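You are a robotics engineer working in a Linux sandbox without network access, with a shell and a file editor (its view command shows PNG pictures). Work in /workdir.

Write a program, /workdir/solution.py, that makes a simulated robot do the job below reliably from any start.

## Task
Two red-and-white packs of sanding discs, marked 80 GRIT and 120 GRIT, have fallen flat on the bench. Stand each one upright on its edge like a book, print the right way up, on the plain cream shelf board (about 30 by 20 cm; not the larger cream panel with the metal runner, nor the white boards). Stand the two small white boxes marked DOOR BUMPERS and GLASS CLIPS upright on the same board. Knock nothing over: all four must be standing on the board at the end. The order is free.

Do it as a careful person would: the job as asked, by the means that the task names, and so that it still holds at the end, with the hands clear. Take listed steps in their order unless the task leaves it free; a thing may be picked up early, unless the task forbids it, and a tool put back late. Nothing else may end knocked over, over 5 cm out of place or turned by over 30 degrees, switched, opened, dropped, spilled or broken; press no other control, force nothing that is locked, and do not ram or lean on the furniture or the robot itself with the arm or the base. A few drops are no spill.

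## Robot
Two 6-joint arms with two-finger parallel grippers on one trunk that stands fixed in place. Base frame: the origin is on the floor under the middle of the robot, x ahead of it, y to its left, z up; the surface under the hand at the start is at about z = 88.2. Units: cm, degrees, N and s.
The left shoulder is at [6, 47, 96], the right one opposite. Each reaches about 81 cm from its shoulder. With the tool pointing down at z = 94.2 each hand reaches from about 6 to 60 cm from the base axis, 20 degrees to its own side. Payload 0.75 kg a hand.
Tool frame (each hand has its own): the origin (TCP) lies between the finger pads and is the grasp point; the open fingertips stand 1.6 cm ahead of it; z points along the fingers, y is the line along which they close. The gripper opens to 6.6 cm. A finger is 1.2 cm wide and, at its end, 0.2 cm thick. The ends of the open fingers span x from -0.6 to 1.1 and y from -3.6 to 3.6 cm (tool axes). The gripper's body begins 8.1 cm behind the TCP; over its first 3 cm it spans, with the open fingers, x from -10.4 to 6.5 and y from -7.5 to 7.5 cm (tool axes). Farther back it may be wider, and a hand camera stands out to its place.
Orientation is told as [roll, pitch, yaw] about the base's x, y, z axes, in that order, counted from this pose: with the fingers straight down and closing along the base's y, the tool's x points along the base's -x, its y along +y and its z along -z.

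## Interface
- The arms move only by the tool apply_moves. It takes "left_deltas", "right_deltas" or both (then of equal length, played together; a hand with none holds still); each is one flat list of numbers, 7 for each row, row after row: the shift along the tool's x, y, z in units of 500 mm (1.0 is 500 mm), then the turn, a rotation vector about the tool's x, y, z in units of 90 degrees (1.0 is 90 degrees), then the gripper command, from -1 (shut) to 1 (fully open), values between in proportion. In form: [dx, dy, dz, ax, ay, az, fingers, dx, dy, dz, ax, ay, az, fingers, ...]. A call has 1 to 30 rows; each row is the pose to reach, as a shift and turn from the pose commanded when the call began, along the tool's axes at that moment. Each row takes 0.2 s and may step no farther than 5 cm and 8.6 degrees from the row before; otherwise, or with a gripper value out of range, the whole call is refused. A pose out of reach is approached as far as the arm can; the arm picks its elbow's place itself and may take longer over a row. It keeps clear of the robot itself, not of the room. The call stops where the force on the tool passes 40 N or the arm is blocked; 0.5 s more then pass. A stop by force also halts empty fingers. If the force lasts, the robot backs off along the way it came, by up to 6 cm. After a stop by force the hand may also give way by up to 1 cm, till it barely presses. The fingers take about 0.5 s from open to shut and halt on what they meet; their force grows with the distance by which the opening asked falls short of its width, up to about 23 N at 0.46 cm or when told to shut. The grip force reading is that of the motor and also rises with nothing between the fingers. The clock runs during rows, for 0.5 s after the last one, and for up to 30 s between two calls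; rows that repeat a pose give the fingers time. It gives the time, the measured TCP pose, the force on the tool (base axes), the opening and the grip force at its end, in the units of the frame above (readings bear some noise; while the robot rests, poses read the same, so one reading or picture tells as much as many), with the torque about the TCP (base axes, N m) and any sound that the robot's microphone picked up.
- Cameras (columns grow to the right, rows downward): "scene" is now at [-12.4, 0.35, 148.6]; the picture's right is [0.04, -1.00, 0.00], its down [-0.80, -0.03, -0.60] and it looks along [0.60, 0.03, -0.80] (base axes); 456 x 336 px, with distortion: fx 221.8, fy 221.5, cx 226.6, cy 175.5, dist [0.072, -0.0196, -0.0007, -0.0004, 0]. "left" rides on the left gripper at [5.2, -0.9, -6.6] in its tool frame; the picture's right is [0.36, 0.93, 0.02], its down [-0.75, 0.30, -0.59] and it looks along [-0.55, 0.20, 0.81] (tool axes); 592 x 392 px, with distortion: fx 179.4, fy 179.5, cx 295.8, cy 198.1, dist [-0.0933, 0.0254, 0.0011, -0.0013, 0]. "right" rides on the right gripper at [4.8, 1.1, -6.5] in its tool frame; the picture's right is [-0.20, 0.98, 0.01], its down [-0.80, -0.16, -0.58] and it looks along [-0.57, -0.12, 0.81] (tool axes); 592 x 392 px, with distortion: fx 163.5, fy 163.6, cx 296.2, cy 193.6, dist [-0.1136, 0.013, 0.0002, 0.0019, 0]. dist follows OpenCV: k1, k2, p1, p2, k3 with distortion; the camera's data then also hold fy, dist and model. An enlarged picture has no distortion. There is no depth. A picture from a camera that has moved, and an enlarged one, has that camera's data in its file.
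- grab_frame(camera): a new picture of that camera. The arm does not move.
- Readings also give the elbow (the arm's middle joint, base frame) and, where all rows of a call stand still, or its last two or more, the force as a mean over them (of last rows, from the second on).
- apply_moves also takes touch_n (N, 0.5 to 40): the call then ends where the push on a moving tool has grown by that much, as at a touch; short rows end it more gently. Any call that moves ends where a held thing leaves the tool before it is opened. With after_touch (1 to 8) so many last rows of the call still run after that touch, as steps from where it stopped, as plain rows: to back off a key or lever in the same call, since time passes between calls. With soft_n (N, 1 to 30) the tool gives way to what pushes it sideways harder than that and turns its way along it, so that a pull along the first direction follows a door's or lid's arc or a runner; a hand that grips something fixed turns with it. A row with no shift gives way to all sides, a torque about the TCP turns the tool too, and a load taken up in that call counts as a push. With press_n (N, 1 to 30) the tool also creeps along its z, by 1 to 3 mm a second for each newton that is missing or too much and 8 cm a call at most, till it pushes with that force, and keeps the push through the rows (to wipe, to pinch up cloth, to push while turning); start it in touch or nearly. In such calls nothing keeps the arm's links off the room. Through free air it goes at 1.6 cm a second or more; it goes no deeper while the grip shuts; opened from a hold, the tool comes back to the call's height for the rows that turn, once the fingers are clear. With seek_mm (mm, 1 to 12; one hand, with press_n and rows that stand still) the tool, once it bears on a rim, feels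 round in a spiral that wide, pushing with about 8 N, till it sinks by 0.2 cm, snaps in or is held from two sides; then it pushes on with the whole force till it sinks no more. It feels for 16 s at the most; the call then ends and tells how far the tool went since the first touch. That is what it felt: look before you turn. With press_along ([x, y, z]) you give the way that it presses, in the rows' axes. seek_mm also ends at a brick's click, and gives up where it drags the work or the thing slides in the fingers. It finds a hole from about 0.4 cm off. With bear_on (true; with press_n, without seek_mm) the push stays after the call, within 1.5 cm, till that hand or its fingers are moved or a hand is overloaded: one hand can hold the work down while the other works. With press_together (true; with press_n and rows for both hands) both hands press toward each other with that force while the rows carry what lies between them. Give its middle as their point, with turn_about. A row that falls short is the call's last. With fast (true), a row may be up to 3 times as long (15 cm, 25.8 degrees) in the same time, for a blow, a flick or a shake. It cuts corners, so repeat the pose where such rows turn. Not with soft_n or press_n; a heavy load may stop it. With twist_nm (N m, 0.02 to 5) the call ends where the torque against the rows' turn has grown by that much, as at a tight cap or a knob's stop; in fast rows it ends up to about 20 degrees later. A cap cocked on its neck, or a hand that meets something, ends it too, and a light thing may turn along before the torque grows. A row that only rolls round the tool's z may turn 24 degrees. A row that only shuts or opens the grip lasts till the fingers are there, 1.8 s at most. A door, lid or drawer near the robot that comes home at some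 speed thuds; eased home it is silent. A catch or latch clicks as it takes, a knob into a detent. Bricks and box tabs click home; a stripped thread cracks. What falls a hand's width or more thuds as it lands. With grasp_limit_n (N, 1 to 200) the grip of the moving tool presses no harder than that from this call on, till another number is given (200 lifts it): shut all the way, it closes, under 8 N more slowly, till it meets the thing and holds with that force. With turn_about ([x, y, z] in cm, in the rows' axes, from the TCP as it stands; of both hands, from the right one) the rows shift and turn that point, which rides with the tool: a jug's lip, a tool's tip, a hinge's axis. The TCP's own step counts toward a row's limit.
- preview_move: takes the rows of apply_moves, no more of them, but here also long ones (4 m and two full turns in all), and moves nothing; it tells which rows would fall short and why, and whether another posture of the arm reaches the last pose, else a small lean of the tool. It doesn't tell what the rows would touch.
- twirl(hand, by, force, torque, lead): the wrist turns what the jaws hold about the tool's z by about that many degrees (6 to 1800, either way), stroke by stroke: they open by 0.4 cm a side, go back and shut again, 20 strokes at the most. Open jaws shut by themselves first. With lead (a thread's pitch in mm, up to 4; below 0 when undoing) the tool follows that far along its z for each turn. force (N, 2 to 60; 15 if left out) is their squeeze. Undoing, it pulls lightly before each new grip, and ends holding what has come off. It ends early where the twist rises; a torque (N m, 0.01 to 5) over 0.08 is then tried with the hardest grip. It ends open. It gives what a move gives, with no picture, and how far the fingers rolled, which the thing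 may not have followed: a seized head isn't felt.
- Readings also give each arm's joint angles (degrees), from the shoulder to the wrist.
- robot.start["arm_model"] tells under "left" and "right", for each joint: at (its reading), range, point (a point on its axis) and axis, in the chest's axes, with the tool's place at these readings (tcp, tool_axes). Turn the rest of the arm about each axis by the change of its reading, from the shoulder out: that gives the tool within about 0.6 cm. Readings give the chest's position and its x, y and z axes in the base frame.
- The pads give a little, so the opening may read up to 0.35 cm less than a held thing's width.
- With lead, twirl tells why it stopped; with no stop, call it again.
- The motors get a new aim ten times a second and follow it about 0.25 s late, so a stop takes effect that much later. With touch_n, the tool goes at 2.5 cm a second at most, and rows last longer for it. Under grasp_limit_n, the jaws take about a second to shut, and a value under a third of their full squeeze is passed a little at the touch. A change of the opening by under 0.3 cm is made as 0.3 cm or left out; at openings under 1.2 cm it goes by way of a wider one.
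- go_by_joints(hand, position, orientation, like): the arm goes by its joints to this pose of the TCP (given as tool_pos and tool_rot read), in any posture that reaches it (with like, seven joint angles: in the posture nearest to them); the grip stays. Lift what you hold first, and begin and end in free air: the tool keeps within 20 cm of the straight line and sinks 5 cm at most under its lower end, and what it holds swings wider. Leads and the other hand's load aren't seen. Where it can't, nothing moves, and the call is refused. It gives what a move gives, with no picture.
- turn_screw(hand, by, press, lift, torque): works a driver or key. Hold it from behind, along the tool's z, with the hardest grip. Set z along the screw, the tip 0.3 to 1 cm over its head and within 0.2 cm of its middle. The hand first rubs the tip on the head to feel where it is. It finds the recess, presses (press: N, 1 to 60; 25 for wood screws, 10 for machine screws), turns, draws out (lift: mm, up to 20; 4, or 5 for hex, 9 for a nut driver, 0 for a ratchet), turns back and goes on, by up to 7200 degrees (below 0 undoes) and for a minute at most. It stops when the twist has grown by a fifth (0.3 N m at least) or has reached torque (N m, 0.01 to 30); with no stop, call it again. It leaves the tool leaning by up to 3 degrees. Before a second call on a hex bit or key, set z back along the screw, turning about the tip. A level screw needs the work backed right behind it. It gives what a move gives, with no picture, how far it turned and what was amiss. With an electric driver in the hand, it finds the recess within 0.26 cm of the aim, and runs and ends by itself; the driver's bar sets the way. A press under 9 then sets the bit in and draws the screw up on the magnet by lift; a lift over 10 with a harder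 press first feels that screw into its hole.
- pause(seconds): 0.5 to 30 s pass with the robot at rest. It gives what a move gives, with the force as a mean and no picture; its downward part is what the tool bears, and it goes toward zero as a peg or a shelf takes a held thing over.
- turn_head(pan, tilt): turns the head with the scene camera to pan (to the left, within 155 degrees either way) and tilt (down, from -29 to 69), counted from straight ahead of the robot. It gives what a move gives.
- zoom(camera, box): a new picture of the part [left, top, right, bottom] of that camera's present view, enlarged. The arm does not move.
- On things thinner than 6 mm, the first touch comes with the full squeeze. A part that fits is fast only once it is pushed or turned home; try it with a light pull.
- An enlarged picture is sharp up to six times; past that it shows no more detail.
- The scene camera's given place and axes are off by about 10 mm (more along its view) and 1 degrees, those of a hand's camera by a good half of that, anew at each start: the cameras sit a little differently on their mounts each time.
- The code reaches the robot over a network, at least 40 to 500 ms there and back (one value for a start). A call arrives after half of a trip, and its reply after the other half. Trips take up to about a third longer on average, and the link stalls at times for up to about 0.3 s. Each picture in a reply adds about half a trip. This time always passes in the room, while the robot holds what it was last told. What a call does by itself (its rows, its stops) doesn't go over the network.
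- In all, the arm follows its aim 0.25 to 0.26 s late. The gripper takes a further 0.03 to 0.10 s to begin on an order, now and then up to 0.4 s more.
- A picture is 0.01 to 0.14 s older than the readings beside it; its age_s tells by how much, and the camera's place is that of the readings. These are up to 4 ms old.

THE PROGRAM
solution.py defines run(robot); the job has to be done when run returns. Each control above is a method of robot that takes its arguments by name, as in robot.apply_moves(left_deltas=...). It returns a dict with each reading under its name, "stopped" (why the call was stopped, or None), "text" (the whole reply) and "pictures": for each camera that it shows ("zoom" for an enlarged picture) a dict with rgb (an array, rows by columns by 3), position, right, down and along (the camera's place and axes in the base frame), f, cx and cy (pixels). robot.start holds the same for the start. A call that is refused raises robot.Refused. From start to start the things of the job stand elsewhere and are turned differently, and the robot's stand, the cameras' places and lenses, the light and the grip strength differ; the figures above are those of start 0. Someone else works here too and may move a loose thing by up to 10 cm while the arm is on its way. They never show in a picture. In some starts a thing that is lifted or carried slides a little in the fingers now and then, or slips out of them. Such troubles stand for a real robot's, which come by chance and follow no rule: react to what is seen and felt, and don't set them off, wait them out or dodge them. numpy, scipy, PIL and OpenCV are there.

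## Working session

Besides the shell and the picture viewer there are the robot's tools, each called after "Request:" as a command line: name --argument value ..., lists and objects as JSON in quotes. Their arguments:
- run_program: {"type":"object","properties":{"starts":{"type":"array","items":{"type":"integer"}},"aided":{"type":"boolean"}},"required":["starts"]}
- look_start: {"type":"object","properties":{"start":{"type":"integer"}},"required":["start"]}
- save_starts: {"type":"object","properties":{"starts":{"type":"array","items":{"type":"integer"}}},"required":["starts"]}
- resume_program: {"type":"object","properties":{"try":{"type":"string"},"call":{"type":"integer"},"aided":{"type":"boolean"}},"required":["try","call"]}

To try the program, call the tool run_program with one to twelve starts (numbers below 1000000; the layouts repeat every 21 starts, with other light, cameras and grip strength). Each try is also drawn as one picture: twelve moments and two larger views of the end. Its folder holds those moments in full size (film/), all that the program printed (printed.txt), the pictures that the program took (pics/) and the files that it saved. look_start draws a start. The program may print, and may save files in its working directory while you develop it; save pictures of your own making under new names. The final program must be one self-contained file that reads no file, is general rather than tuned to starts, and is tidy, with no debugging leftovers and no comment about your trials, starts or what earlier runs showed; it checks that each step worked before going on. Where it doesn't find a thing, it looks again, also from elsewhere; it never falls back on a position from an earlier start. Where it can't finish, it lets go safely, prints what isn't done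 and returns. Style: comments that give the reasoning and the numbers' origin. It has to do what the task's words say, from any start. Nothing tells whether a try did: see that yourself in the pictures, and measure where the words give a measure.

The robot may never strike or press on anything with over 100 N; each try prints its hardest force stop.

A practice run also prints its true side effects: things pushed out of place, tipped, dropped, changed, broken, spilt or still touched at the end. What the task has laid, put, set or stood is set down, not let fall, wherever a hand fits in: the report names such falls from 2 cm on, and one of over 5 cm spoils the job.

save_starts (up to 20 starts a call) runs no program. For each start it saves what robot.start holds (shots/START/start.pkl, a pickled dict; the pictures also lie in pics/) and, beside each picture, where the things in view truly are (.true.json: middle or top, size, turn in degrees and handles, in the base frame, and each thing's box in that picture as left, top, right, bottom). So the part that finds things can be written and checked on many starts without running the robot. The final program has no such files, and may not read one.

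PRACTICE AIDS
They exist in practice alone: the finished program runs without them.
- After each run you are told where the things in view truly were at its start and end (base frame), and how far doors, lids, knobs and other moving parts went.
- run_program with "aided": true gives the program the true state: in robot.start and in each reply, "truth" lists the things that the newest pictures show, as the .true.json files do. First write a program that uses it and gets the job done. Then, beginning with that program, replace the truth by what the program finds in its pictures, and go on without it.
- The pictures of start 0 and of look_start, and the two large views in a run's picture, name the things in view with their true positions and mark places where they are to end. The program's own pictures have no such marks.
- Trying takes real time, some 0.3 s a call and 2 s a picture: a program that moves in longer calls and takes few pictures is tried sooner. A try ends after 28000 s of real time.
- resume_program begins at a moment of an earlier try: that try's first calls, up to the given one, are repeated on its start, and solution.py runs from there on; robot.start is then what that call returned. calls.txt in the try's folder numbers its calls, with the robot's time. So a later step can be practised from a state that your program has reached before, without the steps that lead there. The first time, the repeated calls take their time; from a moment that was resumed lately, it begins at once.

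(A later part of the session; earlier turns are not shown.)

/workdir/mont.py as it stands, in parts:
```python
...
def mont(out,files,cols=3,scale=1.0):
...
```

```bash
cd /workdir && cat src/e_plan.py src/f_job.py
```

```text
# ----------------------------------------------------------------------------------------------
# Planning. Only a carton's thickness fits between the fingers, so it is always held by its front
# and back. One that lies flat has to stick out over the bench's edge for that. Grasps, places
# and ways are chosen by costs, where 1 is a slight drawback and 10 a real risk.
# ----------------------------------------------------------------------------------------------

CARRY = 2.0                         # over the board; low, so that a thing that slips falls little
OVER_ALL = 18.0                     # over the tallest carton, for when there is no way round
HOVER = np.array([-2, 0, 4.5])      # from just before a thing to where the hand's camera sees it well
FOOTHOLD = 2.8                      # how far a flat carton's middle stays inside the bench's edge


def room(points, obstacles):
    """The least distance of each set of points from the obstacles."""
    return np.min([obstacle.distance(points).min(-1) for obstacle in obstacles], axis=0)


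def strain(arm, *poses):
    """The cost of working near the end of the arm's reach."""
    spare = np.min([leeway(arm.joints_for(pose)) for pose in poses], axis=0)
    return np.where(spare > 2, 6 * ramp(spare, 16, 2) ** 2, np.inf)


def tool_at(rotation, tip):
    return frame(rotation, tip - rotation @ TIP)


def backed(pose, cm):
    """The tool drawn back along its fingers."""
    return shifted(pose, -np.asarray(cm)[..., None] * pose[..., :3, 2])


def way_out(hold, size):
    """How far the tool has to draw back from a hold to have its fingertips 1 cm off the carton."""
    tip, way = placed(hold, TIP[None])[..., 0, :], hold[..., :3, 2]
    return ((size / 2 + 1 + tip * np.sign(way)) / np.maximum(abs(way), 1e-6))[..., ::2].min(-1)


@lru_cache(None)
def holds_of(arm, size):
    """Poses of the tool on a carton, in the carton's frame; their costs, and their directions."""
    depths = size[2] / 2 - np.array([1.6, 2.4, 3.2, 4, 5])
    x, z, slant, roll = grid(np.linspace(-1, 1, 9) * (size[0] / 2 - 1.6), np.r_[depths, -depths],
                             np.arange(-140, 141, 7), (0, 180)).T
    holds = tool_at(about(Y, 180 - slant) @ about(UP, roll), np.c_[x, 0 * x, z])
    clear = room(placed(holds, np.vstack(arm.hand_parts(0)[2:])), [Thing(None, size, np.eye(4))]) > 1
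    # A deep hold has some length to spare if the carton slides; one over its middle doesn't twist.
    depth = np.minimum(size[0] / 2 - abs(x) + 0.8, size[2] / 2 - abs(z))
    costs = (5 - depth) ** 2 / 4 + (x / 2.5) ** 2 + (slant / 45) ** 2 + 3 * (z < 0)
    return holds[clear], costs[clear], (slant + 2 * roll)[clear]


class Grasp:
    """The open fingers go round a thing at `entry`. Once held, it is at `start`, the tool at start @ hold."""

    def __init__(self, arm, hold, entry, start, cost):
        self.arm, self.hold, self.entry, self.start, self.cost = arm, hold, entry, start, cost


def tipped(bench, thing, angle):
    """A flat carton's pose with its free end raised, and the tool's shift from there to the entry.

    The hand is too thick to come level over the robot's deck. So it comes in at this angle, and
    its lower finger raises the carton to the same angle before the fingers shut.
    """
    ends = np.vstack([side * (thing.pose[:3, :3] * thing.size / 2).T[::2] for side in (1, -1)])
    end = ends[(unit(ends) @ bench.outward).argmax()]
    under = thing.middle - thing.size[1] / 2 * UP
    tip = turned(np.eye(4), angle * unit(np.cross(end, UP)), under - end)
    slack = (FULL_OPENING - thing.size[1]) / 2      # two thirds of the lower finger's go to the upper
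    return tip @ thing.pose, under + end - placed(tip, (under + end)[None])[0] + 0.67 * slack * tip[:3, 2]


def grasps_of(bench, thing, obstacles):
    """The best grasp from each direction in which an arm can take the thing, best first."""
    best = {}
    for arm, angle in product(bench.arms, (4, 12, 19, 26) if thing.lies_flat else (0,)):
        holds, costs, directions = holds_of(arm, tuple(thing.size))
        start, sink = tipped(bench, thing, angle) if angle else (thing.pose, np.zeros(3))
        entry = shifted(start @ holds, sink)
        before = backed(entry, way_out(holds, thing.size))
        lifted = shifted(start @ holds, (bench.shelf + CARRY - thing.bottom) * UP)
        costs = costs + (angle / 22) ** 2 + strain(arm, entry, before, shifted(before, HOVER), lifted)
        left = np.flatnonzero(np.isfinite(costs))
        fingers = placed(entry[left], arm.hand[:2 * len(FINGER)])
        left = left[(room(fingers, [bench.top]) > 0.6) & (room(fingers, [thing]) > 0.3)]
        poses = np.array([entry[left], before[left]])
        body = arm.room_to_body(arm.joints_for(poses)).min(0)
        hand = room(placed(poses, arm.hand), obstacles[1:]).min(0)
        under = room(placed(poses[0], arm.hand[2 * len(FINGER):]), [bench.top])
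        costs[left] += 5 * ramp(np.minimum(hand, under), 3, 0.7) ** 2 + 3 * ramp(body, 1.3, 0.3) ** 2
        for i in left[(np.minimum(hand, under) > 0.7) & (body > 0.3)]:
            key = arm.side, directions[i]
            if key not in best or costs[i] < best[key].cost:
                best[key] = Grasp(arm, holds[i], entry[i], start, costs[i])
    return sorted(best.values(), key=lambda grasp: grasp.cost)[:30]


class Choices:
    """The places on the board where a thing could stand, with the cost of each by each grasp."""

    def __init__(self, bench, thing, grasps):
        spots = grid(np.arange(-12, 12.1, 1.2), np.arange(-7.2, 7.3, 1.2), np.arange(0, 360, 15))
        places = bench.board.pose @ resting(spots, UPRIGHT, thing.size, BOARD.size[2] / 2)
        margin = bench.margin(thing.at(places))
        places, spots, margin = places[margin > 1.2], spots[margin > 1.2], margin[margin > 1.2]
        # Well inside the rim, square to it, and on the side from which the thing comes.
        own = (4 * ramp(margin, 3.2, 1) ** 2 + 0.4 * (spots[:, 2] % 90 > 0)
               + 0.06 * np.linalg.norm(places[:, :3, 3] - thing.middle, axis=1))
        self.thing, self.grasps, self.places, self.costs = thing, grasps, places, []
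        for grasp in grasps:
            tool = places @ grasp.hold
            swing = abs(grasp.arm.joints_for(tool) - grasp.arm.joints_for(grasp.entry)).max(1)
            self.costs.append(own + grasp.cost + swing / 150
                              + strain(grasp.arm, tool, shifted(tool, CARRY * UP),
                                       backed(tool, way_out(grasp.hold, thing.size))))
        self.costs = np.reshape(self.costs, (len(grasps), len(places)))
        self.least = self.costs.min(0, initial=30)

    def crowding(self, other, earlier):
        """The cost of each place for being near another thing, and for one's barring the other's way.

        `other` is that thing now and at its place; `earlier` tells whether it gets there first.
        """
        mine = self.thing, self.thing.at(self.places)
        (_, barring), (start, goal) = (other, mine) if earlier else (mine, other)
        way, aside = (goal.middle - start.middle)[..., :2], (barring.middle - start.middle)[..., :2]
        share = np.clip((way * aside).sum(-1) / ((way * way).sum(-1) + 1e-6), 0, 1)
        barred = ramp(np.linalg.norm(aside - share[..., None] * way, axis=-1), 8, 3)
        space = other[1].separation(mine[1])
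        return 12 * ramp(space, 5, 0) ** 2 + 100 * ramp(space, 1.3, -5) + 3 * barred


def arrange(choices, standing):
    """The cost of each place for the first thing, with room left for those that follow.

    From many beginnings, each thing in turn takes the place that is best for it.
    """
    fixed = [sum(choice.crowding((other, other), True) for other in standing) for choice in choices]
    own = [choice.least + costs for choice, costs in zip(choices, fixed)]

    @lru_cache(None)
    def crowding(i, j, place):
        return choices[i].crowding((choices[j].thing, choices[j].thing.at(choices[j].places[place])), j < i)

    def attempt():
        picks = [RANDOM.choice(np.flatnonzero(costs < costs.min() + 5)) for costs in own]
        for _ in range(3):
            total = 0
            for i in RANDOM.permutation(len(picks)):
                shared = sum((crowding(i, j, pick) for j, pick in enumerate(picks) if j != i), 0 * own[i])
                picks[i] = (own[i] + shared).argmin()
                total += own[i][picks[i]] + shared[picks[i]] / 2
        return total, picks

    _, picks = min(attempt() for _ in range(40))
    return fixed[0] + sum(crowding(0, j, pick) for j, pick in enumerate(picks) if j)


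def find_way(bench, arm, thing, hold, goal, obstacles):
    """Poses of a thing from where it is to the goal, all as low as the goal; None if there are none.

    The way is straight, or leads by one or two stops at which the thing is as level as at the goal.
    """
    floor = thing.at(goal).bottom
    start = shifted(thing.pose, (floor - thing.bottom) * UP)
    way_there, furthest = goal[:3, 3] - start[:3, 3], max(start[0, 3], goal[0, 3]) + 3
    # What is nearer than 2 cm at either end may stay that near.
    needs = [min(2.0, other.separation(thing.at(np.array([start, goal]))).min() - 0.3) for other in obstacles]

    def stop(share):
        point = start[:3, 3] + share * way_there + RANDOM.normal(size=3) * RANDOM.uniform(0, 10)
        point -= max(bench.overhang(point) + 7, 0) * bench.outward      # well over the bench
        return frame(about(UP, RANDOM.uniform(0, 360)) @ goal[:3, :3], (min(point[0], furthest), point[1], goal[2, 3]))

    def length(stops):
        poses = np.array([start, *stops, goal])
        cm, degrees = gap(poses[:-1], poses[1:])
        return cm.sum() + degrees.sum() / 8 + (cm[0] if tilted else 0)      # upright soon

    tilted = start[2, :3] @ goal[2, :3] < 0.9
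    routes = [[stop(share) for share in np.sort(RANDOM.random(1 + k % 2))] for k in range(400)]
    for stops in sorted(routes + [[]], key=length)[:250]:
        poses = sweep(start, *stops, goal)
        poses = shifted(poses, np.outer(floor - thing.at(poses).bottom, UP))
        if (all(other.separation(thing.at(poses)).min() > need for other, need in zip(obstacles, needs))
                and arm.can_follow(poses @ hold, 2)
                and room(placed(poses @ hold, arm.hand), obstacles).min() > 0.7):
            return poses
    return None


def plan_placing(bench, choice, crowding):
    """The cheapest grasp, place and way between them that keep clear of everything."""
    thing, obstacles = choice.thing, bench.obstacles(choice.thing)
    free = np.min([other.separation(thing.at(choice.places)) for other in obstacles[2:]], axis=0, initial=9) > 1
    for height in (CARRY, OVER_ALL):
        costs = np.where(free, choice.costs + crowding, np.inf)
        for _ in range(40):
            if not np.isfinite(costs).any():
                break
            g, p = np.unravel_index(costs.argmin(), costs.shape)
            grasp, place = choice.grasps[g], choice.places[p]
            leaving = backed(place @ grasp.hold, np.linspace(0, way_out(grasp.hold, thing.size), 4))
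            if room(placed(leaving, grasp.arm.hand), obstacles).min() > 1.2:
                way = find_way(bench, grasp.arm, thing.at(grasp.start), grasp.hold,
                               shifted(place, height * UP), obstacles)
                if way is not None:
                    return grasp, place, way
            # What is much like this choice would likely fail in the same way.
            alike = gap(place, choice.places)[0] < 3
            costs += 0.7 * alike
            costs[g] += 0.3 + 2 * alike
            costs[g, p] = np.inf
    raise Trouble('there is no way to bring it onto the board')


def edge_place(bench, thing):
    """Where a flat carton is best taken from, with its top over the edge; the cost, and the grasps."""
    obstacles, along = bench.obstacles(thing), np.cross(UP, bench.outward)
    face = np.sign(thing.pose[2, 1]) * UP
    nearest = thing.middle - (bench.overhang(thing.middle) + FOOTHOLD) * bench.outward
    nearest = frame(np.column_stack([np.cross(face, bench.outward), face, bench.outward]),
                    np.r_[nearest[:2], bench.level + thing.size[1] / 2])
    best = None, np.inf, []
    for shift in sorted(np.arange(-45, 46, 3), key=abs):
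        there = thing.at(shifted(nearest, shift * along))
        if 1.2 + 0.12 * abs(shift) > best[1]:
            break
        if abs(there.middle[1]) < 45 and min(other.separation(there) for other in obstacles[1:]) > 1:
            grasps = grasps_of(bench, there, obstacles)
            if grasps and grasps[0].cost + 0.12 * abs(shift) < best[1]:
                best = there.pose, grasps[0].cost + 0.12 * abs(shift), grasps
    return best


def plan_sliding(bench, thing, goal):
    """An arm, where its open fingertips bear on a flat carton, and the carton's way to the goal."""
    # They bear behind its middle, so that it can't see-saw over the bench's edge.
    face = np.sign(thing.pose[2, 1]) * thing.size[1] / 2
    spot = placed(thing.pose, np.array([[0, face, -1.8]]))[0]
    yaw, slant = grid(np.arange(0, 360, 15), np.arange(-45, 46, 15)).T
    tools = tool_at(about(UP, heading(thing.pose[:3, 2]) + yaw) @ about(Y, 180 - slant), spot)
    holds = inverse(thing.pose) @ tools
    costs = np.array([strain(arm, tools, shifted(tools, UP + HOVER), goal @ holds) + (slant / 20) ** 2
                      + abs(np.sin(np.radians(yaw))) + abs(arm.joints_for(tools)[:, 5]) / 200
                      for arm in bench.arms])
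    for k in np.argsort(costs, axis=None)[:min(12, np.isfinite(costs).sum())]:
        arm, hold = bench.arms[k // len(holds)], holds[k % len(holds)]
        way = find_way(bench, arm, thing, hold, goal, bench.obstacles(thing))
        if way is not None:
            return arm, hold, way
    raise Trouble('there is no way to slide it to the edge')


# ----------------------------------------------------------------------------------------------
# The job.
# ----------------------------------------------------------------------------------------------

# How far a pose may be off, as three shifts and three turns.
SLID = (1, 1, 0.02, 0.1, 0.1, 4)            # a thing that rests on the bench or the board
IN_HAND = (1, 1, 1, 4, 4, 4)
ARM_UNKNOWN = (1.5, 1.5, 1.5, 4, 4, 4)
ARM_SIGHTED = (0.3, 0.3, 0.3, 1, 1, 1)


def sight(bench, arm, thing, sigma):
    """Checks that a thing is still in its place, and corrects the arm by where its camera sees it."""
    view = arm.look()
    view.hide_before(thing, bench.things)
    seen, support = fit_near(view, thing, sigma, arm.pose[:3, 3])
    now = bench.look_again(thing, SLID)
    if now is None:     # gone, or only hidden behind the arm
        moved = support < 0.7 or gap(seen, thing.pose)[0] > 2
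    else:
        moved = gap(now, thing.pose)[0] > 0.6 or gap(now, thing.pose)[1] > 4
    if moved:
        raise Trouble('it has moved')
    if support > 0.7:
        arm.learn(arm.joints, thing.pose @ inverse(seen) @ arm.pose)
    return support > 0.7


def come_before(bench, arm, thing, pose):
    arm.swing_to(shifted(pose, HOVER))
    sighted = sight(bench, arm, thing, ARM_UNKNOWN)
    if not sighted:
        raise Trouble("the hand's camera doesn't see it")
    arm.move(sweep(arm.pose, pose), 1.5)
    arm.settle(pose)
    sight(bench, arm, thing, ARM_SIGHTED)
    arm.settle(pose)


def slide(bench, thing, goal):
    arm, hold, way = plan_sliding(bench, thing, goal)
    touch = thing.pose @ hold
    come_before(bench, arm, thing, shifted(touch, UP))
    arm.step_to(shifted(touch, 0.2 * UP))
    arm.play(np.array([arm.aim] * 8), press_n=BEARING)
    arm.move(way @ hold, 0.6, press_n=BEARING)
    arm.move(sweep(arm.pose, shifted(arm.pose, 3 * UP)), 1.0)
    arm.park()


def take(bench, thing, grasp):
    arm, before = grasp.arm, backed(grasp.entry, way_out(grasp.hold, thing.size))
    come_before(bench, arm, thing, before)
    way_in = sweep(before, grasp.entry)
    if not arm.can_follow(way_in):
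        raise Trouble('the grasp is out of reach')
    for pose in way_in[1:]:
        arm.step_to(pose)
        if gap(arm.pose, pose)[0] > 1.3 or -arm.force @ pose[:3, 2] > 22:
            raise Trouble('a finger has met something')
    if thing.lies_flat:
        arm.move(sweep(grasp.entry, grasp.start @ grasp.hold), 1.0)
    arm.grip(0)
    if not -0.8 < arm.opening - thing.size[1] < 0.8:
        raise Trouble('it is not between the fingers')


def lower_till_borne(arm, pose):
    """Lowers a held thing toward the tool's pose at which it should touch down, till it is felt to."""
    free = -np.inf
    for cm in np.arange(1.3, -1.5, -0.3):
        arm.step_to(shifted(pose, cm * UP))
        if cm > 0.5:
            free = max(free, arm.force[2])      # the joints' friction reads as 5 to 10 N
        if arm.force[2] > min(free + 5, 19):
            return


def stand_on_board(bench, thing, grasp, place, way):
    arm, hold = grasp.arm, grasp.hold
    take(bench, thing, grasp)
    arm.move(sweep(arm.pose, way[0] @ hold), 1.0)
    arm.move(np.concatenate([way, sweep(way[-1], shifted(place, CARRY * UP))]) @ hold, 2.0)
    for _ in range(2):
        thing.pose = arm.pose @ inverse(hold)
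        seen = bench.look_again(thing, IN_HAND)
        if seen is not None:
            thing.pose, hold = seen, inverse(seen) @ arm.pose
        arm.settle(shifted(place, CARRY * UP) @ hold)
    lower_till_borne(arm, place @ hold)
    thing.pose = place
    arm.grip(FULL_OPENING)
    arm.move(sweep(arm.pose, backed(arm.pose, way_out(hold, thing.size) + 1)), 1.2)
    arm.park()


BEARING = 3


def advance(bench, todo):
    """One step toward standing the first of these things on the board."""
    choices = []
    for thing in todo:
        grasps = grasps_of(bench, thing, bench.obstacles(thing))
        if thing.lies_flat:
            goal, cost, better = edge_place(bench, thing)
            if cost + 0.8 + 1.5 * thing.slides < (grasps[0].cost if grasps else np.inf):
                if not choices:
                    thing.slides += 1
                    return slide(bench, thing, goal)
                grasps = better
        choices.append(Choices(bench, thing, grasps))
    crowding = arrange(choices, [thing for thing in bench.things if thing not in todo])
    stand_on_board(bench, todo[0], *plan_placing(bench, choices[0], crowding))


def get_clear(arm):
    if arm.aim is arm.parked or np.allclose(arm.aim, arm.parked):
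        return
    try:
        if arm.asked == 0 and arm.opening > 1:
            lower_till_borne(arm, shifted(arm.pose, -2.5 * UP))
        arm.grip(FULL_OPENING)
        arm.move(sweep(arm.pose, backed(arm.pose, 5)), 1.2)
    except Trouble:
        pass
    arm.park()


def run(robot):
    arms = [Arm(robot, side) for side in ('left', 'right')]
    first = [(arm.joints, arm.pose, arm.view_of(robot.start['pictures'][arm.side])) for arm in arms]
    for arm in arms:
        arm.park()
    bench = Bench(robot, arms)
    overview = bench.overview()
    bench.find_board(overview)
    bench.find_edge(overview)
    for kind in (PACK, PACK, BOX, BOX):
        bench.things.append(bench.find(kind, None, overview))
        bench.things[-1].slides = 0
    for _ in range(12):
        todo = sorted((thing for thing in bench.things if not bench.stands_on_board(thing)),
                      key=lambda thing: (thing.kind is PACK, -thing.slides, -thing.middle[0]))
        if not todo:
            break
        try:
            advance(bench, todo)
        except Trouble as trouble:
            print(f'The {todo[0].kind.name}: {trouble}.')
            for arm in arms:
                get_clear(arm)
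        thing = todo[0]
        pose = bench.look_again(thing, SLID)
        if pose is None:
            found = bench.find(thing.kind, thing)
            if found is None:
                print('lost'); return
            pose = found.pose
        thing.pose = pose
```

```bash
cd /workdir && cat dev/spy.py dev/trace.py dev/draw.py tt.py t11.py mont.py
```

```text
import pickle, sys, traceback
np.set_printoptions(precision=2,suppress=True,linewidth=200)
LOG=open('log.txt','w')
def log(*a): print(*a,file=LOG,flush=True)
class Spy:
    def __init__(s,robot):
        s.robot=robot; s.start=robot.start; s.Refused=robot.Refused; s.calls=[]; s.truth=robot.start.get('truth',[])
    def __getattr__(s,name):
        def f(**k):
            r=getattr(s.robot,name)(**k); fr=sys._getframe(1); arm=fr.f_locals.get('self'); rows=fr.f_locals.get('rows')
            s.calls.append(dict(name=name,args=k,reply=r,side=getattr(arm,'side',None),rows=np.array(rows) if name=='apply_moves' else None,before=getattr(arm,'joints',None),aim=getattr(arm,'aim',None),
              state={a:np.copy(getattr(arm,a)) for a in ('bias','offset','mount','white','correction') if hasattr(arm,a)},
              stack=[x.name for x in traceback.extract_stack()[6:-1]]))
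            if r.get('truth'): s.truth=r['truth']
            odd=[k for k in r if k not in s.start and not any(w in k for w in ('allow a turn','mean force','taken','times;','stops so far'))]
            if r['stopped'] or odd: log('  #',len(s.calls),name,r['stopped'],[(k,r[k]) for k in odd if not (r['stopped'] and k in r['stopped'])])
            return r
        return f
    def true(s,kind,p):
        T=[t for t in s.truth if ('disc' if kind is PACK else 'kit') in t['name']]
        if not T: return None
        t=min(T,key=lambda t:np.linalg.norm(p-t['centre'])); return t['centre'],t['yaw'],t['tilt']
    def save(s): pickle.dump((s.start,s.calls),open('calls.pkl','wb'))
import time as _t
def _f(v):
    if isinstance(v,Thing): return f"<{v.kind.name[:5] if v.kind else ''} {_f(v.pose)}>"
    if isinstance(v,np.ndarray) and v.shape==(4,4): return f"{v[:3,3]} yaw {heading(v[:3,0]):.1f} up {v[2,:3]}"
    if isinstance(v,np.ndarray) and v.size>8: return f"arr{v.shape}"
    if isinstance(v,Grasp):
        d=v.hold[:3,2]; return f"<{v.arm.side} slant {np.degrees(np.arctan2(d[0],-d[2])):.0f} tip {placed(v.hold,TIP[None])[0,::2]} pitch {np.degrees(np.arcsin(np.clip(v.start[2,2],-1,1))):.0f} cost {v.cost:.1f}>"
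    if isinstance(v,Arm): return v.side
    if isinstance(v,(list,tuple)): return '('+', '.join(_f(x) for x in v[:4])+')'
    if isinstance(v,(float,np.floating)): return f'{v:.2f}'
    if isinstance(v,(Bench,View,Choices)): return ''
    if isinstance(v,Kind): return v.name[:5]
    return str(v)
_S=[None]
def _wrap(owner,name,pre=False,post=None):
    if not (name in owner if isinstance(owner,dict) else hasattr(owner,name)): return
    f=owner[name] if isinstance(owner,dict) else getattr(owner,name)
    def g(*a,**k):
        if pre: log(f'[{len(_S[0].calls)}] >',name,*[_f(x) for x in a])
        try: r=f(*a,**k)
        except Trouble as e:
            if not getattr(e,'told',0): e.told=1; log(f'[{len(_S[0].calls)}] TROUBLE in',name,e)
            raise
        if post: log(f'[{len(_S[0].calls)}]  ',name,post(r,*a))
        return r
    if isinstance(owner,dict): owner[name]=g
    else: setattr(owner,name,g)
def _d(p,q): return f"{(p-q)[:3,3]} {turn_vector(p[:3,:3]@q[:3,:3].T).round(1)}"
for _n in ('slide','take','stand_on_board','get_clear','nudge','lower_till_borne','survey'): _wrap(globals(),_n,True)
for _n in ('sight','come_before','advance'): _wrap(globals(),_n)
for _n in ('plan_placing','plan_sliding','plan_nudge'): _wrap(globals(),_n,post=lambda r,*a:_f(r))
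_wrap(globals(),'fit_near',post=lambda r,v,t,s,p:f"{'hand' if v.clear.shape[1]>500 else 'scene'} {t.kind.name[:5]} support {r[1]:.2f} {_d(r[0],t.pose)}")
_wrap(globals(),'fit_mount',post=lambda r,*a:f"{r[1]:.2f}")
for _n in ('find','find_board','find_edge'): _wrap(Bench,_n,post=lambda r,*a:_f(r)+(str(r.size) if isinstance(r,Thing) else ''))
_wrap(Arm,'move',post=lambda r,a,P,*x:f"{_d(a.pose,P[-1])} F {a.force} w {a.opening} q {a.joints.round()}")
_wrap(Arm,'step_to',post=lambda r,a,P,*x:f"{_d(a.pose,P)} F {a.force} w {a.opening} z {a.pose[2,3]:.2f}")
_wrap(Arm,'grip',post=lambda r,a,*x:f"F {a.force} w {a.opening}")
_wrap(Arm,'play')
work=run
def run(robot):
    _S[0]=robot=Spy(robot); t=_t.time()
    try: work(robot)
    finally: robot.save(); log('real',_t.time()-t,'cpu',_t.process_time())
def draw(img,view,kind,Tcam,size,col=(0,255,0),k=1):
    eye=unit(inverse(Tcam)[:3,3]-kind.mark*size/2)
    sh=((kind.mark_faces*eye[:,None]).sum(-1)>0.0).any(1)
    for u,v in view.project(placed(Tcam,kind.mark[sh]*size/2)):
        if abs(u)<3000 and abs(v)<3000: cv2.circle(img,(int(((u+.5)*k-.5)*16),int(((v+.5)*k-.5)*16)),16,col,-1,cv2.LINE_AA,4)
    return img
def bgr(p): return np.ascontiguousarray(p['rgb'][:,:,::-1])
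def true_pose(t):
    if 'disc' in t['name'] and t['tilt']>45: return frame(about_z(t['yaw'])@turn([90,0,0]),t['centre'])
    return frame(about_z(t['yaw']),t['centre'])
import json,glob,pickle,sys
def truth(s):
    T={}
    for f in sorted(glob.glob(f'shots/{s}/pics/*.true.json')):
        for t in json.load(open(f))['things']:
            T[(t['name'],tuple(t.get('centre',t.get('top',[]))))]=t
    return list(T.values())
if __name__=='__main__':
  for s in list(range(23))+[25]:
    d=pickle.load(open(f'shots/{s}/start.pkl','rb'))
    print('--',s,d['head pan, tilt'],d['left_tool_pos'],d['right_tool_pos'])
    for t in sorted(truth(s),key=lambda t:t['name']):
        if t['name'] in('sanding disc pack','hardware kit box','adjustable shelf'):
            print('  ',t['name'][:8],t['centre'],t['size'],t['yaw'],t['tilt'],t['foot_top_z'][0])
import pickle,sys,time,glob,json
from tt import truth
exec(''.join(open(f).read() for f in sorted(glob.glob('src/[a-e]_*.py'))))
np.set_printoptions(precision=1,suppress=True,linewidth=200)
def mk(s):
    st=pickle.load(open(f'shots/{s}/start.pkl','rb'))
    global fit_mount
    fit_mount=lambda v,m,o:(m,1)
    arms=[Arm(type('R',(),{'start':st}),x) for x in('left','right')]
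    B=Bench.__new__(Bench); B.arms=arms; B.things=[]; T=truth(s); B.clutter=[]
    for t in T:
        if t['name']=='adjustable shelf':
            B.board=Thing(BOARD,BOARD.size,frame(about(UP,t['yaw']),t['centre'])); B.level=t['centre'][2]-.9; B.shelf=B.level+1.8
        elif 'kit box' in t['name']: B.things.append(Thing(BOX,t['size'],frame(about(UP,t['yaw']),t['centre'])))
        elif 'disc pack' in t['name']:
            z=sorted(t['size']); B.things.append(Thing(PACK,[z[1],z[0],z[2]],frame(about(UP,t['yaw'])@turn([90,0,0]),t['centre'])))
        elif 'centre' in t: B.clutter.append(t)
    P=[t.middle+t.pose[:3,2]*(t.size[2]/2-2.2) for t in B.things if t.kind is PACK]
    if len(P)<2 or len(B.things)<4 or not hasattr(B,'board'): return None
    o=unit(np.cross(UP,P[0]-P[1])); B.outward=o*-np.sign(o[0]); B.edge=np.r_[P[0][:2],B.level]
    B.top=Thing(None,(100,300,20),frame(about(UP,heading(B.outward)),B.edge-50*B.outward-10*UP))
    return B
def desc(g): 
    d=g.hold[:3,2]; return f"{g.arm.side[0]} slant {np.degrees(np.arctan2(d[0],-d[2])):.0f} tip {placed(g.hold,TIP[None])[0,::2]} pitch {np.degrees(np.arcsin(g.start[2,2])):.0f} cost {g.cost:.1f}"
if __name__=='__main__':
  ims=[]
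  for s in map(int,sys.argv[2:]):
    B=mk(s)
    if B is None: print(s,'incomplete'); continue
    print('==',s,B.board.middle); im=np.full((300,400,3),255,np.uint8)
    px=lambda p:np.int32(np.c_[200-4*p[:,1],345-4*p[:,0]])
    def poly(t,c): cv2.polylines(im,[cv2.convexHull(px(t.corners))],True,c,1,cv2.LINE_AA)
    poly(B.board,(0,0,0)); poly(B.top,(0,0,0)); cv2.putText(im,str(s),(3,15),0,.5,(0,0,0))
    for t in B.things: poly(t,(190,190,190))
    todo=sorted(B.things,key=lambda t:(t.kind is PACK,-t.middle[0])); done=[]
    while todo:
        t0=time.time(); C=[]
        for t in todo:
            if t.lies_flat:
                pose,c,G=edge_place(B,t)
                if t is todo[0] and pose is not None: print('   drag',pose[:3,3]-t.middle); t.pose=pose
            else: G=grasps_of(B,t,B.obstacles(t))
            C.append(Choices(B,t,G))
        t1=time.time(); L=arrange(C,done); t2=time.time(); t=todo.pop(0)
        try: g,place,way=plan_placing(B,C[0],L)
        except Trouble as e: print('  FAIL',t.kind.name,t.middle,len(C[0].grasps),C[0].least.min()); continue
        print('  ',t.kind.name[:5],t.middle[:2],len(C[0].grasps),desc(g),'spare',leeway(g.arm.joints_for(way@g.hold)).min().round(),'n',len(way),'gap',np.array([o.separation(t.at(place)) for o in done]),'margin',B.margin(t.at(place)).round(1),'t',np.diff([t0,t1,t2,time.time()]))
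        c=(0,0,200) if t.kind is PACK else (0,150,0); poly(t,c); t.pose=place; poly(t,c); cv2.polylines(im,[px(way[:,:3,3])],False,c); done.append(t)
    ims.append(im)
  from mont import mont; mont(sys.argv[1],ims,4)
import sys,cv2,numpy as np
def mont(out,files,cols=3,scale=1.0):
    ims=[cv2.imread(f) if isinstance(f,str) else f for f in files]
    ims=[cv2.resize(i,None,fx=scale,fy=scale,interpolation=cv2.INTER_CUBIC if scale>1 else cv2.INTER_AREA) for i in ims]
    h=max(i.shape[0] for i in ims); w=max(i.shape[1] for i in ims)
    rows=(len(ims)+cols-1)//cols
    M=np.zeros((rows*h,cols*w,3),np.uint8)
    for k,i in enumerate(ims):
        if isinstance(files[k],str): cv2.putText(i,files[k].replace('runs/','').replace('pics/','')[:-4],(3,12),0,0.4,(0,255,255),1)
        M[k//cols*h:k//cols*h+i.shape[0],k%cols*w:k%cols*w+i.shape[1]]=i
    cv2.imwrite(out,M)
if __name__=='__main__':
    mont(sys.argv[1],sys.argv[4:],int(sys.argv[2]),float(sys.argv[3]))
```

```bash
cd /workdir && ls runs | tail -20 && ls runs/011_start1 && cut -c1-200 runs/011_start1/log.txt | sed -n 1,140p
```

```text
007_start4
007_start7
008_start0
008_start1
008_start2
008_start3
008_start4
008_start5
008_start6
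008_start7
008_start8
008_start9
009_start0
009_start5
009_start7
010_start0
010_start1
011_start0
011_start1
011_start4
calls.pkl
calls.txt
film
film.png
log.txt
pics
printed.txt
solution.py
[0]   fit_mount 1.00
[0]   fit_mount 1.00
[8]   find_board True
[8]   find_edge True
[9]   find <pack  [ 27.91 -30.3   89.83] yaw -95.8 up [0. 1. 0.]>[13.21  3.13 13.66]
[10]   find <pack  [33.42 23.61 89.77] yaw -95.6 up [0. 1. 0.]>[13.17  3.03 13.75]
[11]   find <small [64.28 17.4  93.3 ] yaw 153.7 up [0. 0. 1.]>[ 8.3   4.6  10.08]
[12]   find <small [ 44.91 -30.06  93.35] yaw -44.1 up [ 0. -0.  1.]>[ 8.34  4.64 10.17]
[12]   plan_placing (<left slant -42 tip [0.   0.04] pitch 90 cost 0.9>, [44.54 -3.47 95.1 ] yaw 90.0 up [0. 0. 1.], arr(21, 4, 4))
[12] > stand_on_board  <small [64.28 17.4  93.3 ] yaw 153.7 up [0. 0. 1.]> <left slant -42 tip [0.   0.04] pitch 90 cost 0.9> [44.54 -3.47 95.1 ] yaw 90.0 up [0. 0. 1.] arr(21, 4, 4)
[12] > take  <small [64.28 17.4  93.3 ] yaw 153.7 up [0. 0. 1.]> <left slant -42 tip [0.   0.04] pitch 90 cost 0.9>
[14]   fit_near hand small support 0.98 [-0.58 -0.05  0.81] [-1.8  0.1 -1.4]
[15]   fit_near scene small support 0.88 [-0.   -0.01 -0.  ] [ 0.1 -0.  -0.1]
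[16]   move [-0.    0.08 -0.23] [0.2 0.4 0.1] F [ 3.7 -2.1  6.6] w 6.6 q [-26.  20.  82.  -3.  36.   2.]
[17]   step_to [ 0.06  0.03 -0.29] [-0.   0.1  0.1] F [ 4.6 -2.9  6.4] w 6.6 z 100.20
[18]   step_to [ 0.05  0.04 -0.31] [-0.   0.1  0.1] F [-1.3 -0.1  0.6] w 6.6 z 100.18
[19]   step_to [-0.09  0.16 -0.47] [0.2 0.7 0.1] F [-8.7  4.5 -3.6] w 6.6 z 100.02
[20]   step_to [-0.07 -0.05 -0.26] [ 0.3  0.4 -0.3] F [-6.3  3.8 -3.1] w 6.6 z 100.23
[21]   fit_near hand small support 0.99 [ 0.06 -0.09 -0.13] [-0.2  0.1 -0.3]
[22]   fit_near scene small support 0.94 [-0.01 -0.   -0.  ] [ 0.1 -0.  -0.1]
[23]   step_to [-0.15  0.02 -0.05] [ 0.2  0.3 -0.1] F [-8.2  5.2 -2.7] w 6.6 z 100.43
[24]   step_to [ 0.03 -0.05  0.11] [ 0.  -0.4 -0.1] F [-10.2   4.8  -2.9] w 6.6 z 100.59
[25]   step_to [-0.22  0.09  0.56] [-0.3 -0.5  0.2] F [-16.1   8.8  -3.4] w 6.6 z 100.09
[26]   step_to [ 0.21 -0.11  0.03] [-0.1 -0.2  0.1] F [-18.    8.   -3.8] w 6.6 z 98.61
[27]   step_to [-0.06  0.   -0.11] [-0.  0.  0.] F [-16.1   7.4  -0.8] w 6.6 z 97.52
[28]   step_to [-0.01 -0.02 -0.01] [0.  0.1 0. ] F [-17.7   7.8  -0.7] w 6.6 z 96.66
[29]   step_to [-0.03 -0.01  0.06] [ 0.   0.1 -0. ] F [-18.1   9.8  -2.1] w 6.6 z 95.78
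[30]   step_to [-0.06  0.09 -0.04] [ 0.2  0.1 -0.1] F [-17.6   8.2  -1.1] w 6.6 z 94.72
[31]   grip F [-10.9   4.9   1.3] w 4.51
[32]   move [-0.    0.15 -2.09] [0.9 1.9 0.1] F [ -0.1   1.2 -12. ] w 4.51 q [-26.  33.  67.  -3.  39.   2.]
[33]   move [ 0.02  0.25 -0.38] [0.8 0.2 0. ] F [-16.6  15.8  -5.1] w 4.51 q [-43.  35.  61. -37.  58.  61.]
[34]   fit_near scene small support 0.96 [-0.46  0.2  -0.07] [ 0.5 -0.   0.1]
[35]   step_to [-0.27 -0.07 -0.01] [ 0.   0.1 -0.3] F [-18.8  15.3  -5.9] w 4.51 z 98.62
[36]   step_to [ 0.05 -0.03  0.16] [-0.3 -0.1  0. ] F [-19.5  18.3  -7.5] w 4.51 z 98.80
[37]   step_to [ 0.09 -0.05  0.18] [-0.3 -0.3  0.1] F [ 0.4 -0.6  2.8] w 4.51 z 98.82
[38]   step_to [ 0.07 -0.04  0.02] [-0.2 -0.1 -0. ] F [-9.2  8.8 -1.8] w 4.51 z 98.66
[39]   fit_near scene small support 0.99 [-0.03  0.01  0.02] [-0.1  0.1 -0.2]
[39] > lower_till_borne left [45.02 -2.84 96.61] yaw 90.1 up [-0.68  0.   -0.74]
[40]   step_to [ 0.12 -0.    0.41] [ 0.   0.1 -0. ] F [ 3.1 -3.5  3.8] w 4.51 z 98.33
[41]   step_to [ 0.06  0.16 -0.7 ] [0.5 0.  0.3] F [ 7.9 -6.5  4. ] w 4.51 z 96.91
[42]   step_to [-0.14  0.06 -0.39] [ 0.3  0.2 -0.2] F [-13.   12.1  -6.1] w 4.51 z 96.93
[43]   step_to [ 0.05 -0.09  0.14] [-0.1 -0.3  0.1] F [ 1.3 -0.1  0.9] w 4.51 z 97.16
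[44]   step_to [-0.09 -0.09  0.31] [-0.2 -0.  -0.1] F [ 6.3 -6.6  3.1] w 4.51 z 97.03
[45]   step_to [-0.06 -0.11  0.42] [-0.4 -0.2 -0.1] F [ 3.6 -3.3  3.8] w 4.51 z 96.84
[46]   step_to [ 0.01 -0.11  0.59] [-0.6 -0.2  0.2] F [ 9.  -8.2  9.4] w 4.51 z 96.71
[47]   grip F [ 2.1 -2.   4.9] w 6.6
[48]   move [ 0.11  0.09 -1.2 ] [ 1.   0.7 -0.3] F [ 18.5 -14.7   1.9] w 6.6 q [-37.  27.  69. -40.  62.  67.]
[52]   fit_near scene small support 0.99 [ 0.1  -0.09  0.  ] [-0.  -0.   0.5]
[52]   plan_placing (<right slant -7 tip [0.   0.09] pitch 90 cost 0.0>, [34.94 -3.47 95.15] yaw -90.0 up [0. 0. 1.], arr(20, 4, 4))
[52] > stand_on_board  <small [ 44.91 -30.06  93.35] yaw -44.1 up [ 0. -0.  1.]> <right slant -7 tip [0.   0.09] pitch 90 cost 0.0> [34.94 -3.47 95.15] yaw -90.0 up [0. 0. 1.] arr(20, 4, 4)
[52] > take  <small [ 44.91 -30.06  93.35] yaw -44.1 up [ 0. -0.  1.]> <right slant -7 tip [0.   0.09] pitch 90 cost 0.0>
[54]   fit_near hand small support 0.98 [0.07 0.28 0.36] [-0.9 -1.  -6.2]
[55]   fit_near scene small support 0.99 [ 0.01 -0.01 -0.  ] [-0.  -0.  -0.1]
[56]   move [ 0.05 -0.13 -0.15] [-0.1  0.1  0.2] F [2.4 0.  5.5] w 6.6 q [20. 15. 79.  6. 88. 69.]
[57]   step_to [-0.03  0.02 -0.13] [-0.3  0.1 -0.4] F [-4.1 -1.4  1.8] w 6.6 z 100.85
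[58]   fit_near hand small support 1.00 [-0.03 -0.03 -0.06] [-0.  -0.8 -0.1]
[59]   fit_near scene small support 0.96 [ 0.   -0.01 -0.  ] [-0.  -0.  -0.1]
[60]   step_to [ 0.13  0.05 -0.29] [-0.3  0.6 -0.1] F [6.5 2.  5.1] w 6.6 z 100.69
[61]   step_to [ 0.06  0.04 -0.76] [-0.2  0.7  0.1] F [16.   5.7  4. ] w 6.6 z 100.21
[62]   step_to [ 0.02  0.06 -0.47] [-0.1  0.2  0. ] F [11.   3.4 -1.9] w 6.6 z 100.51
[63]   step_to [-0.15  0.01 -0.02] [ 0.  -0.1  0.1] F [11.3  4.2 -1. ] w 6.6 z 100.96
[64]   step_to [ 0.02 -0.08  0.63] [ 0.2 -0.4 -0. ] F [14.5  5.9  4.9] w 6.6 z 100.40
[65]   step_to [0.07 0.01 0.54] [ 0.3 -0.8 -0.1] F [8.2 2.2 5.5] w 6.6 z 99.12
[66]   step_to [-0.01 -0.03  0.58] [ 0.1 -0.6 -0.1] F [ 1.2 -0.8  5.8] w 6.6 z 97.96
[67]   step_to [-0.07  0.05 -0.05] [ 0.2  0.1 -0.2] F [1.5 0.7 6.6] w 6.6 z 96.13
[68]   step_to [-0.05 -0.02  0.06] [ 0.  -0.1  0. ] F [1.9 0.8 5.7] w 6.6 z 95.04
[69]   grip F [ 1.1 -0.1  6.2] w 4.51
[70]   move [ 0.16  0.07 -0.5 ] [-0.3  0.7  0.2] F [ -0.4  -0.8 -10.3] w 4.53 q [21. 15. 84.  6. 83. 70.]
[71]   move [ 0.16 -0.18 -0.01] [-0.2 -0.1  0.3] F [-11.3 -18.2  -7.9] w 4.53 q [ 55.  29.  62.   3.  82. 151.]
[72]   fit_near scene small support 0.00 [-0.82 -1.18 -0.79] [ 3.  -0.3 -0.7]
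[73]   step_to [ 0.06 -0.06  0.01] [ 0.   0.2 -0.2] F [-1.  -2.5 -0.1] w 4.53 z 98.79
[74]   fit_near scene small support 0.00 [-0.87 -0.86 -0.35] [ 0.3 -2.7  0.1]
[74] > lower_till_borne right [34.94 -4.02 96.78] yaw 90.0 up [ 0.12  0.   -0.99]
[75]   step_to [-0.11  0.27  0.16] [ 0.5 -0.2 -0. ] F [ 8.  11.3  7.8] w 4.54 z 98.24
[76]   step_to [-0.21  0.15 -0.01] [0.1 0.  0.1] F [ 5.5 10.9  7.8] w 4.54 z 97.76
[77]   step_to [0.02 0.03 0.22] [ 0.1 -0.  -0.1] F [-2.6 -1.8  1. ] w 4.53 z 97.69
[78]   step_to [0.   0.   0.07] [ 0.1 -0.  -0. ] F [4.6 7.  7.4] w 4.54 z 97.24
[79]   step_to [-0.01 -0.04  0.02] [ 0.1 -0.  -0. ] F [2.9 7.1 6.8] w 4.53 z 96.89
[80]   step_to [0.03 0.01 0.17] [ 0.2 -0.2 -0. ] F [1.7 4.3 6.9] w 4.53 z 96.75
[81]   step_to [-0.   -0.04  0.13] [-0.  -0.   0.1] F [-0.3  1.6  7.2] w 4.53 z 96.40
[82]   step_to [ 0.02 -0.01  0.03] [-0.1 -0.   0.1] F [1.6 4.2 6.9] w 4.53 z 96.01
[83]   step_to [-0.01 -0.06  0.03] [-0.2  0.1  0.1] F [0.8 2.9 6.9] w 4.53 z 95.71
[84]   step_to [0.02 0.01 0.02] [-0.2  0.1 -0. ] F [1.6 2.8 7.9] w 4.53 z 95.40
[85]   grip F [1.6 3.5 6.4] w 6.6
[86]   move [ 0.02  0.09 -0.94] [-0.8  0.6  0.3] F [-0.7  1.  -8.6] w 6.6 q [ 55.  28.  58.   3.  88. 151.]
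[90]   fit_near scene small support 0.00 [-1.28 -2.25 -0.  ] [-0.  -0.   0.2]
[93]   find <small [40.58  6.11 92.43] yaw -81.9 up [-1.  0.  0.]>[ 8.34  4.64 10.17]
[93] TROUBLE in plan_placing there is no way to bring it onto the board
[93] > get_clear left
[93] > get_clear right
[94]   fit_near scene small support 0.00 [-0.01 -0.48  0.  ] [-0. -0. -0.]
[97]   find <small [40.59  5.63 92.43] yaw -81.9 up [-1. -0.  0.]>[ 8.34  4.64 10.17]
[97] TROUBLE in plan_placing there is no way to bring it onto the board
[97] > get_clear left
[97] > get_clear right
[98]   fit_near scene small support 0.00 [-0.03  0.    0.  ] [-0.  -0.   0.1]
[101]   find <small [40.57  5.63 92.43] yaw -81.9 up [-1.  0.  0.]>[ 8.34  4.64 10.17]
[101] TROUBLE in plan_placing there is no way to bring it onto the board
[101] > get_clear left
[101] > get_clear right
[102]   fit_near scene small support 0.00 [-0.    0.01  0.  ] [-0. -0. -0.]
[105]   find <small [40.57  5.62 92.43] yaw -81.9 up [-1. -0.  0.]>[ 8.34  4.64 10.17]
[105] TROUBLE in plan_placing there is no way to bring it onto the board
[105] > get_clear left
[105] > get_clear right
[106]   fit_near scene small support 0.00 [0.   0.01 0.  ] [-0.  -0.   0.1]
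[108]   find <small [35.06 -6.87 94.23] yaw 81.9 up [-1.  0.  0.]>[ 8.34  4.64 10.17]
[108]   plan_placing (<left slant 35 tip [-0.64  1.09] pitch 0 cost 3.2>, [34.94 -3.47 95.15] yaw -90.0 up [0. 0. 1.], arr(43, 4, 4))
[108] > stand_on_board  <small [35.06 -6.87 94.23] yaw 81.9 up [-1.  0.  0.]> <left slant 35 tip [-0.64  1.09] pitch 0 cost 3.2> [34.94 -3.47 95.15] yaw -90.0 up [0. 0. 1.] arr(43, 4, 4)
[108] > take  <small [35.06 -6.87 94.23] yaw 81.9 up [-1.  0.  0.]> <left slant 35 tip [-0.64  1.09] pitch 0 cost 3.2>
[110]   fit_near hand small support 0.00 [ 2.83 -1.48  1.2 ] [-0.7 -5.5  0.9]
[111]   fit_near scene small support 0.00 [ 2.09 -0.08  0.  ] [-0.   0.   0.6]
[111] TROUBLE in sight it has moved
[111] > get_clear left
[112]   grip F [ 2.1 -1.6  6.6] w 6.6
[113]   move [ 0.05  0.03 -0.55] [ 0.5  0.5 -0.1] F [ 12.  -11.9  -0.7] w 6.6 q [ -42.    4.  102.  -58.   47. -101.]
[115] > get_clear right
[116]   fit_near scene small support 0.00 [2.07 0.19 0.  ] [-0.  0.  0.]
[118]   find <small [37.32  0.1  94.23] yaw 81.9 up [-1.  0.  0.]>[ 8.34  4.64 10.17]
[118]   plan_placing (<left slant 42 tip [-0.64  2.69] pitch 0 cost 3.4>, [33.74  0.13 95.15] yaw -90.0 up [0. 0. 1.], arr(48, 4, 4))
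[118] > stand_on_board  <small [37.32  0.1  94.23] yaw 81.9 up [-1.  0.  0.]> <left slant 42 tip [-0.64  2.69] pitch 0 cost 3.4> [33.74  0.13 95.15] yaw -90.0 up [0. 0. 1.] arr(48, 4, 4)
[118] > take  <small [37.32  0.1  94.23] yaw 81.9 up [-1.  0.  0.]> <left slant 42 tip [-0.64  2.69] pitch 0 cost 3.4>
[120]   fit_near hand small support 0.93 [ 0.46 -0.46  0.34] [-0.3 -0.4  0.4]
[121]   fit_near scene small support 1.00 [-0.01  0.   -0.01] [ 0.  -0.  -0.1]
[122]   move [ 0.01  0.13 -0.2 ] [ 0.5 -0.1 -0.1] F [-2.2  1.   4.4] w 6.6 q [-37.  12. 100. -56.  49. -93.]
[123]   step_to [ 0.15 -0.07  0.05] [-0.6 -0.1  0.1] F [ 3.3 -2.7  5.5] w 6.6 z 98.79
[124]   step_to [ 0.09  0.01 -0.01] [-0.2  0.   0.2] F [-2.   1.1  1.6] w 6.6 z 98.74
[125]   fit_near hand small support 0.90 [-0.04 -0.02  0.01] [-0.1 -0.2 -0.3]
[126]   fit_near scene small support 1.00 [-0.01  0.   -0.01] [ 0.  -0.  -0.1]
[127]   step_to [-0.16  0.24 -0.17] [0.6 0.1 0.3] F [-5.4  5.5  1.5] w 6.6 z 97.81
[128]   step_to [-0.08  0.12 -0.19] [ 0.2  0.7 -0. ] F [-11.5  10.5  -0.9] w 6.6 z 97.02
[129]   step_to [ 0.04  0.04 -0.1 ] [ 0.1 -0.2 -0.2] F [-11.1  10.    1.1] w 6.6 z 96.35
[130]   step_to [-0.07 -0.08  0.  ] [ 0.1 -0.2 -0.1] F [-11.   11.9  -0.1] w 6.6 z 95.68
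[131]   grip F [-10.    7.6   1.5] w 4.51
[132]   move [-0.1  -0.01 -1.22] [ 1.1  1.  -0.1] F [ -0.7  -0.6 -11.4] w 4.51 q [-41.  18.  96. -55.  46. -96.]
[134]   move [-0.22  0.19 -0.19] [ 0.6 -0.   0.1] F [-12.5  12.7  -5.5] w 4.51 q [-49.  13.  91. -38.  48.  61.]
[135]   fit_near scene small support 0.98 [ 0.32 -1.34 -0.51] [ 8.4 -0.2  0.5]
[136]   step_to [ 0.3  -0.43 -1.22] [ 1.1  0.7 -0.6] F [ 13.  -13.   -1.8] w 4.51 z 100.08
[137]   step_to [0.08 0.08 0.07] [-0.2 -0.1  0. ] F [ 12.5 -12.8  -1. ] w 4.51 z 101.37
[138]   fit_near scene small support 0.98 [-0.1   0.07  0.13] [-0.4 -0.1  0. ]
```

```bash
cd /workdir && ls runs/011_start1/pics | head -60 | tr '\n' ' '; cat > dev/pics.py <<'EOF'
import pickle,sys,cv2,numpy as np
sys.path.insert(0,'/workdir')
from mont import mont
st,calls=pickle.load(open(f'runs/{sys.argv[1]}/calls.pkl','rb'))
ims=[]
for a in sys.argv[4:]:
    lo,hi=(map(int,a.split('-')) if '-' in a else (int(a),int(a)))
    for k in range(lo,min(hi,len(calls))+1):
        for n,p in calls[k-1]['reply'].get('pictures',{}).items():
            im=np.ascontiguousarray(p['rgb'][:,:,::-1]); cv2.putText(im,f'{k} {n}',(3,14),0,.5,(0,255,255),1); ims.append(im)
mont('v/p.png',ims,int(sys.argv[2]),float(sys.argv[3]))
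EOF
python3 dev/pics.py 011_start1 3 0.9 52 58 59 72 74 90 120 135 138
```

```text
000_left.json 000_left.png 000_right.json 000_right.png 000_scene.json 000_scene.png 008_scene.json 008_scene.png 009_zoom.json 009_zoom.png 010_zoom.json 010_zoom.png 011_zoom.json 011_zoom.png 012_zoom.json 012_zoom.png 013_zoom.json 013_zoom.png 014_zoom.json 014_zoom.png 018_left.json 018_left.png 019_zoom.json 019_zoom.png 026_left.json 026_left.png 027_zoom.json 027_zoom.png 042_zoom.json 042_zoom.png 048_zoom.json 048_zoom.png 065_zoom.json 065_zoom.png 068_right.json 068_right.png 069_zoom.json 069_zoom.png 072_right.json 072_right.png 073_zoom.json 073_zoom.png 090_zoom.json 090_zoom.png 092_zoom.json 092_zoom.png 111_zoom.json 111_zoom.png 112_zoom.json 112_zoom.png 113_zoom.json 113_zoom.png 114_zoom.json 114_zoom.png 115_zoom.json 115_zoom.png 117_zoom.json 117_zoom.png 118_zoom.json 118_zoom.png 
```

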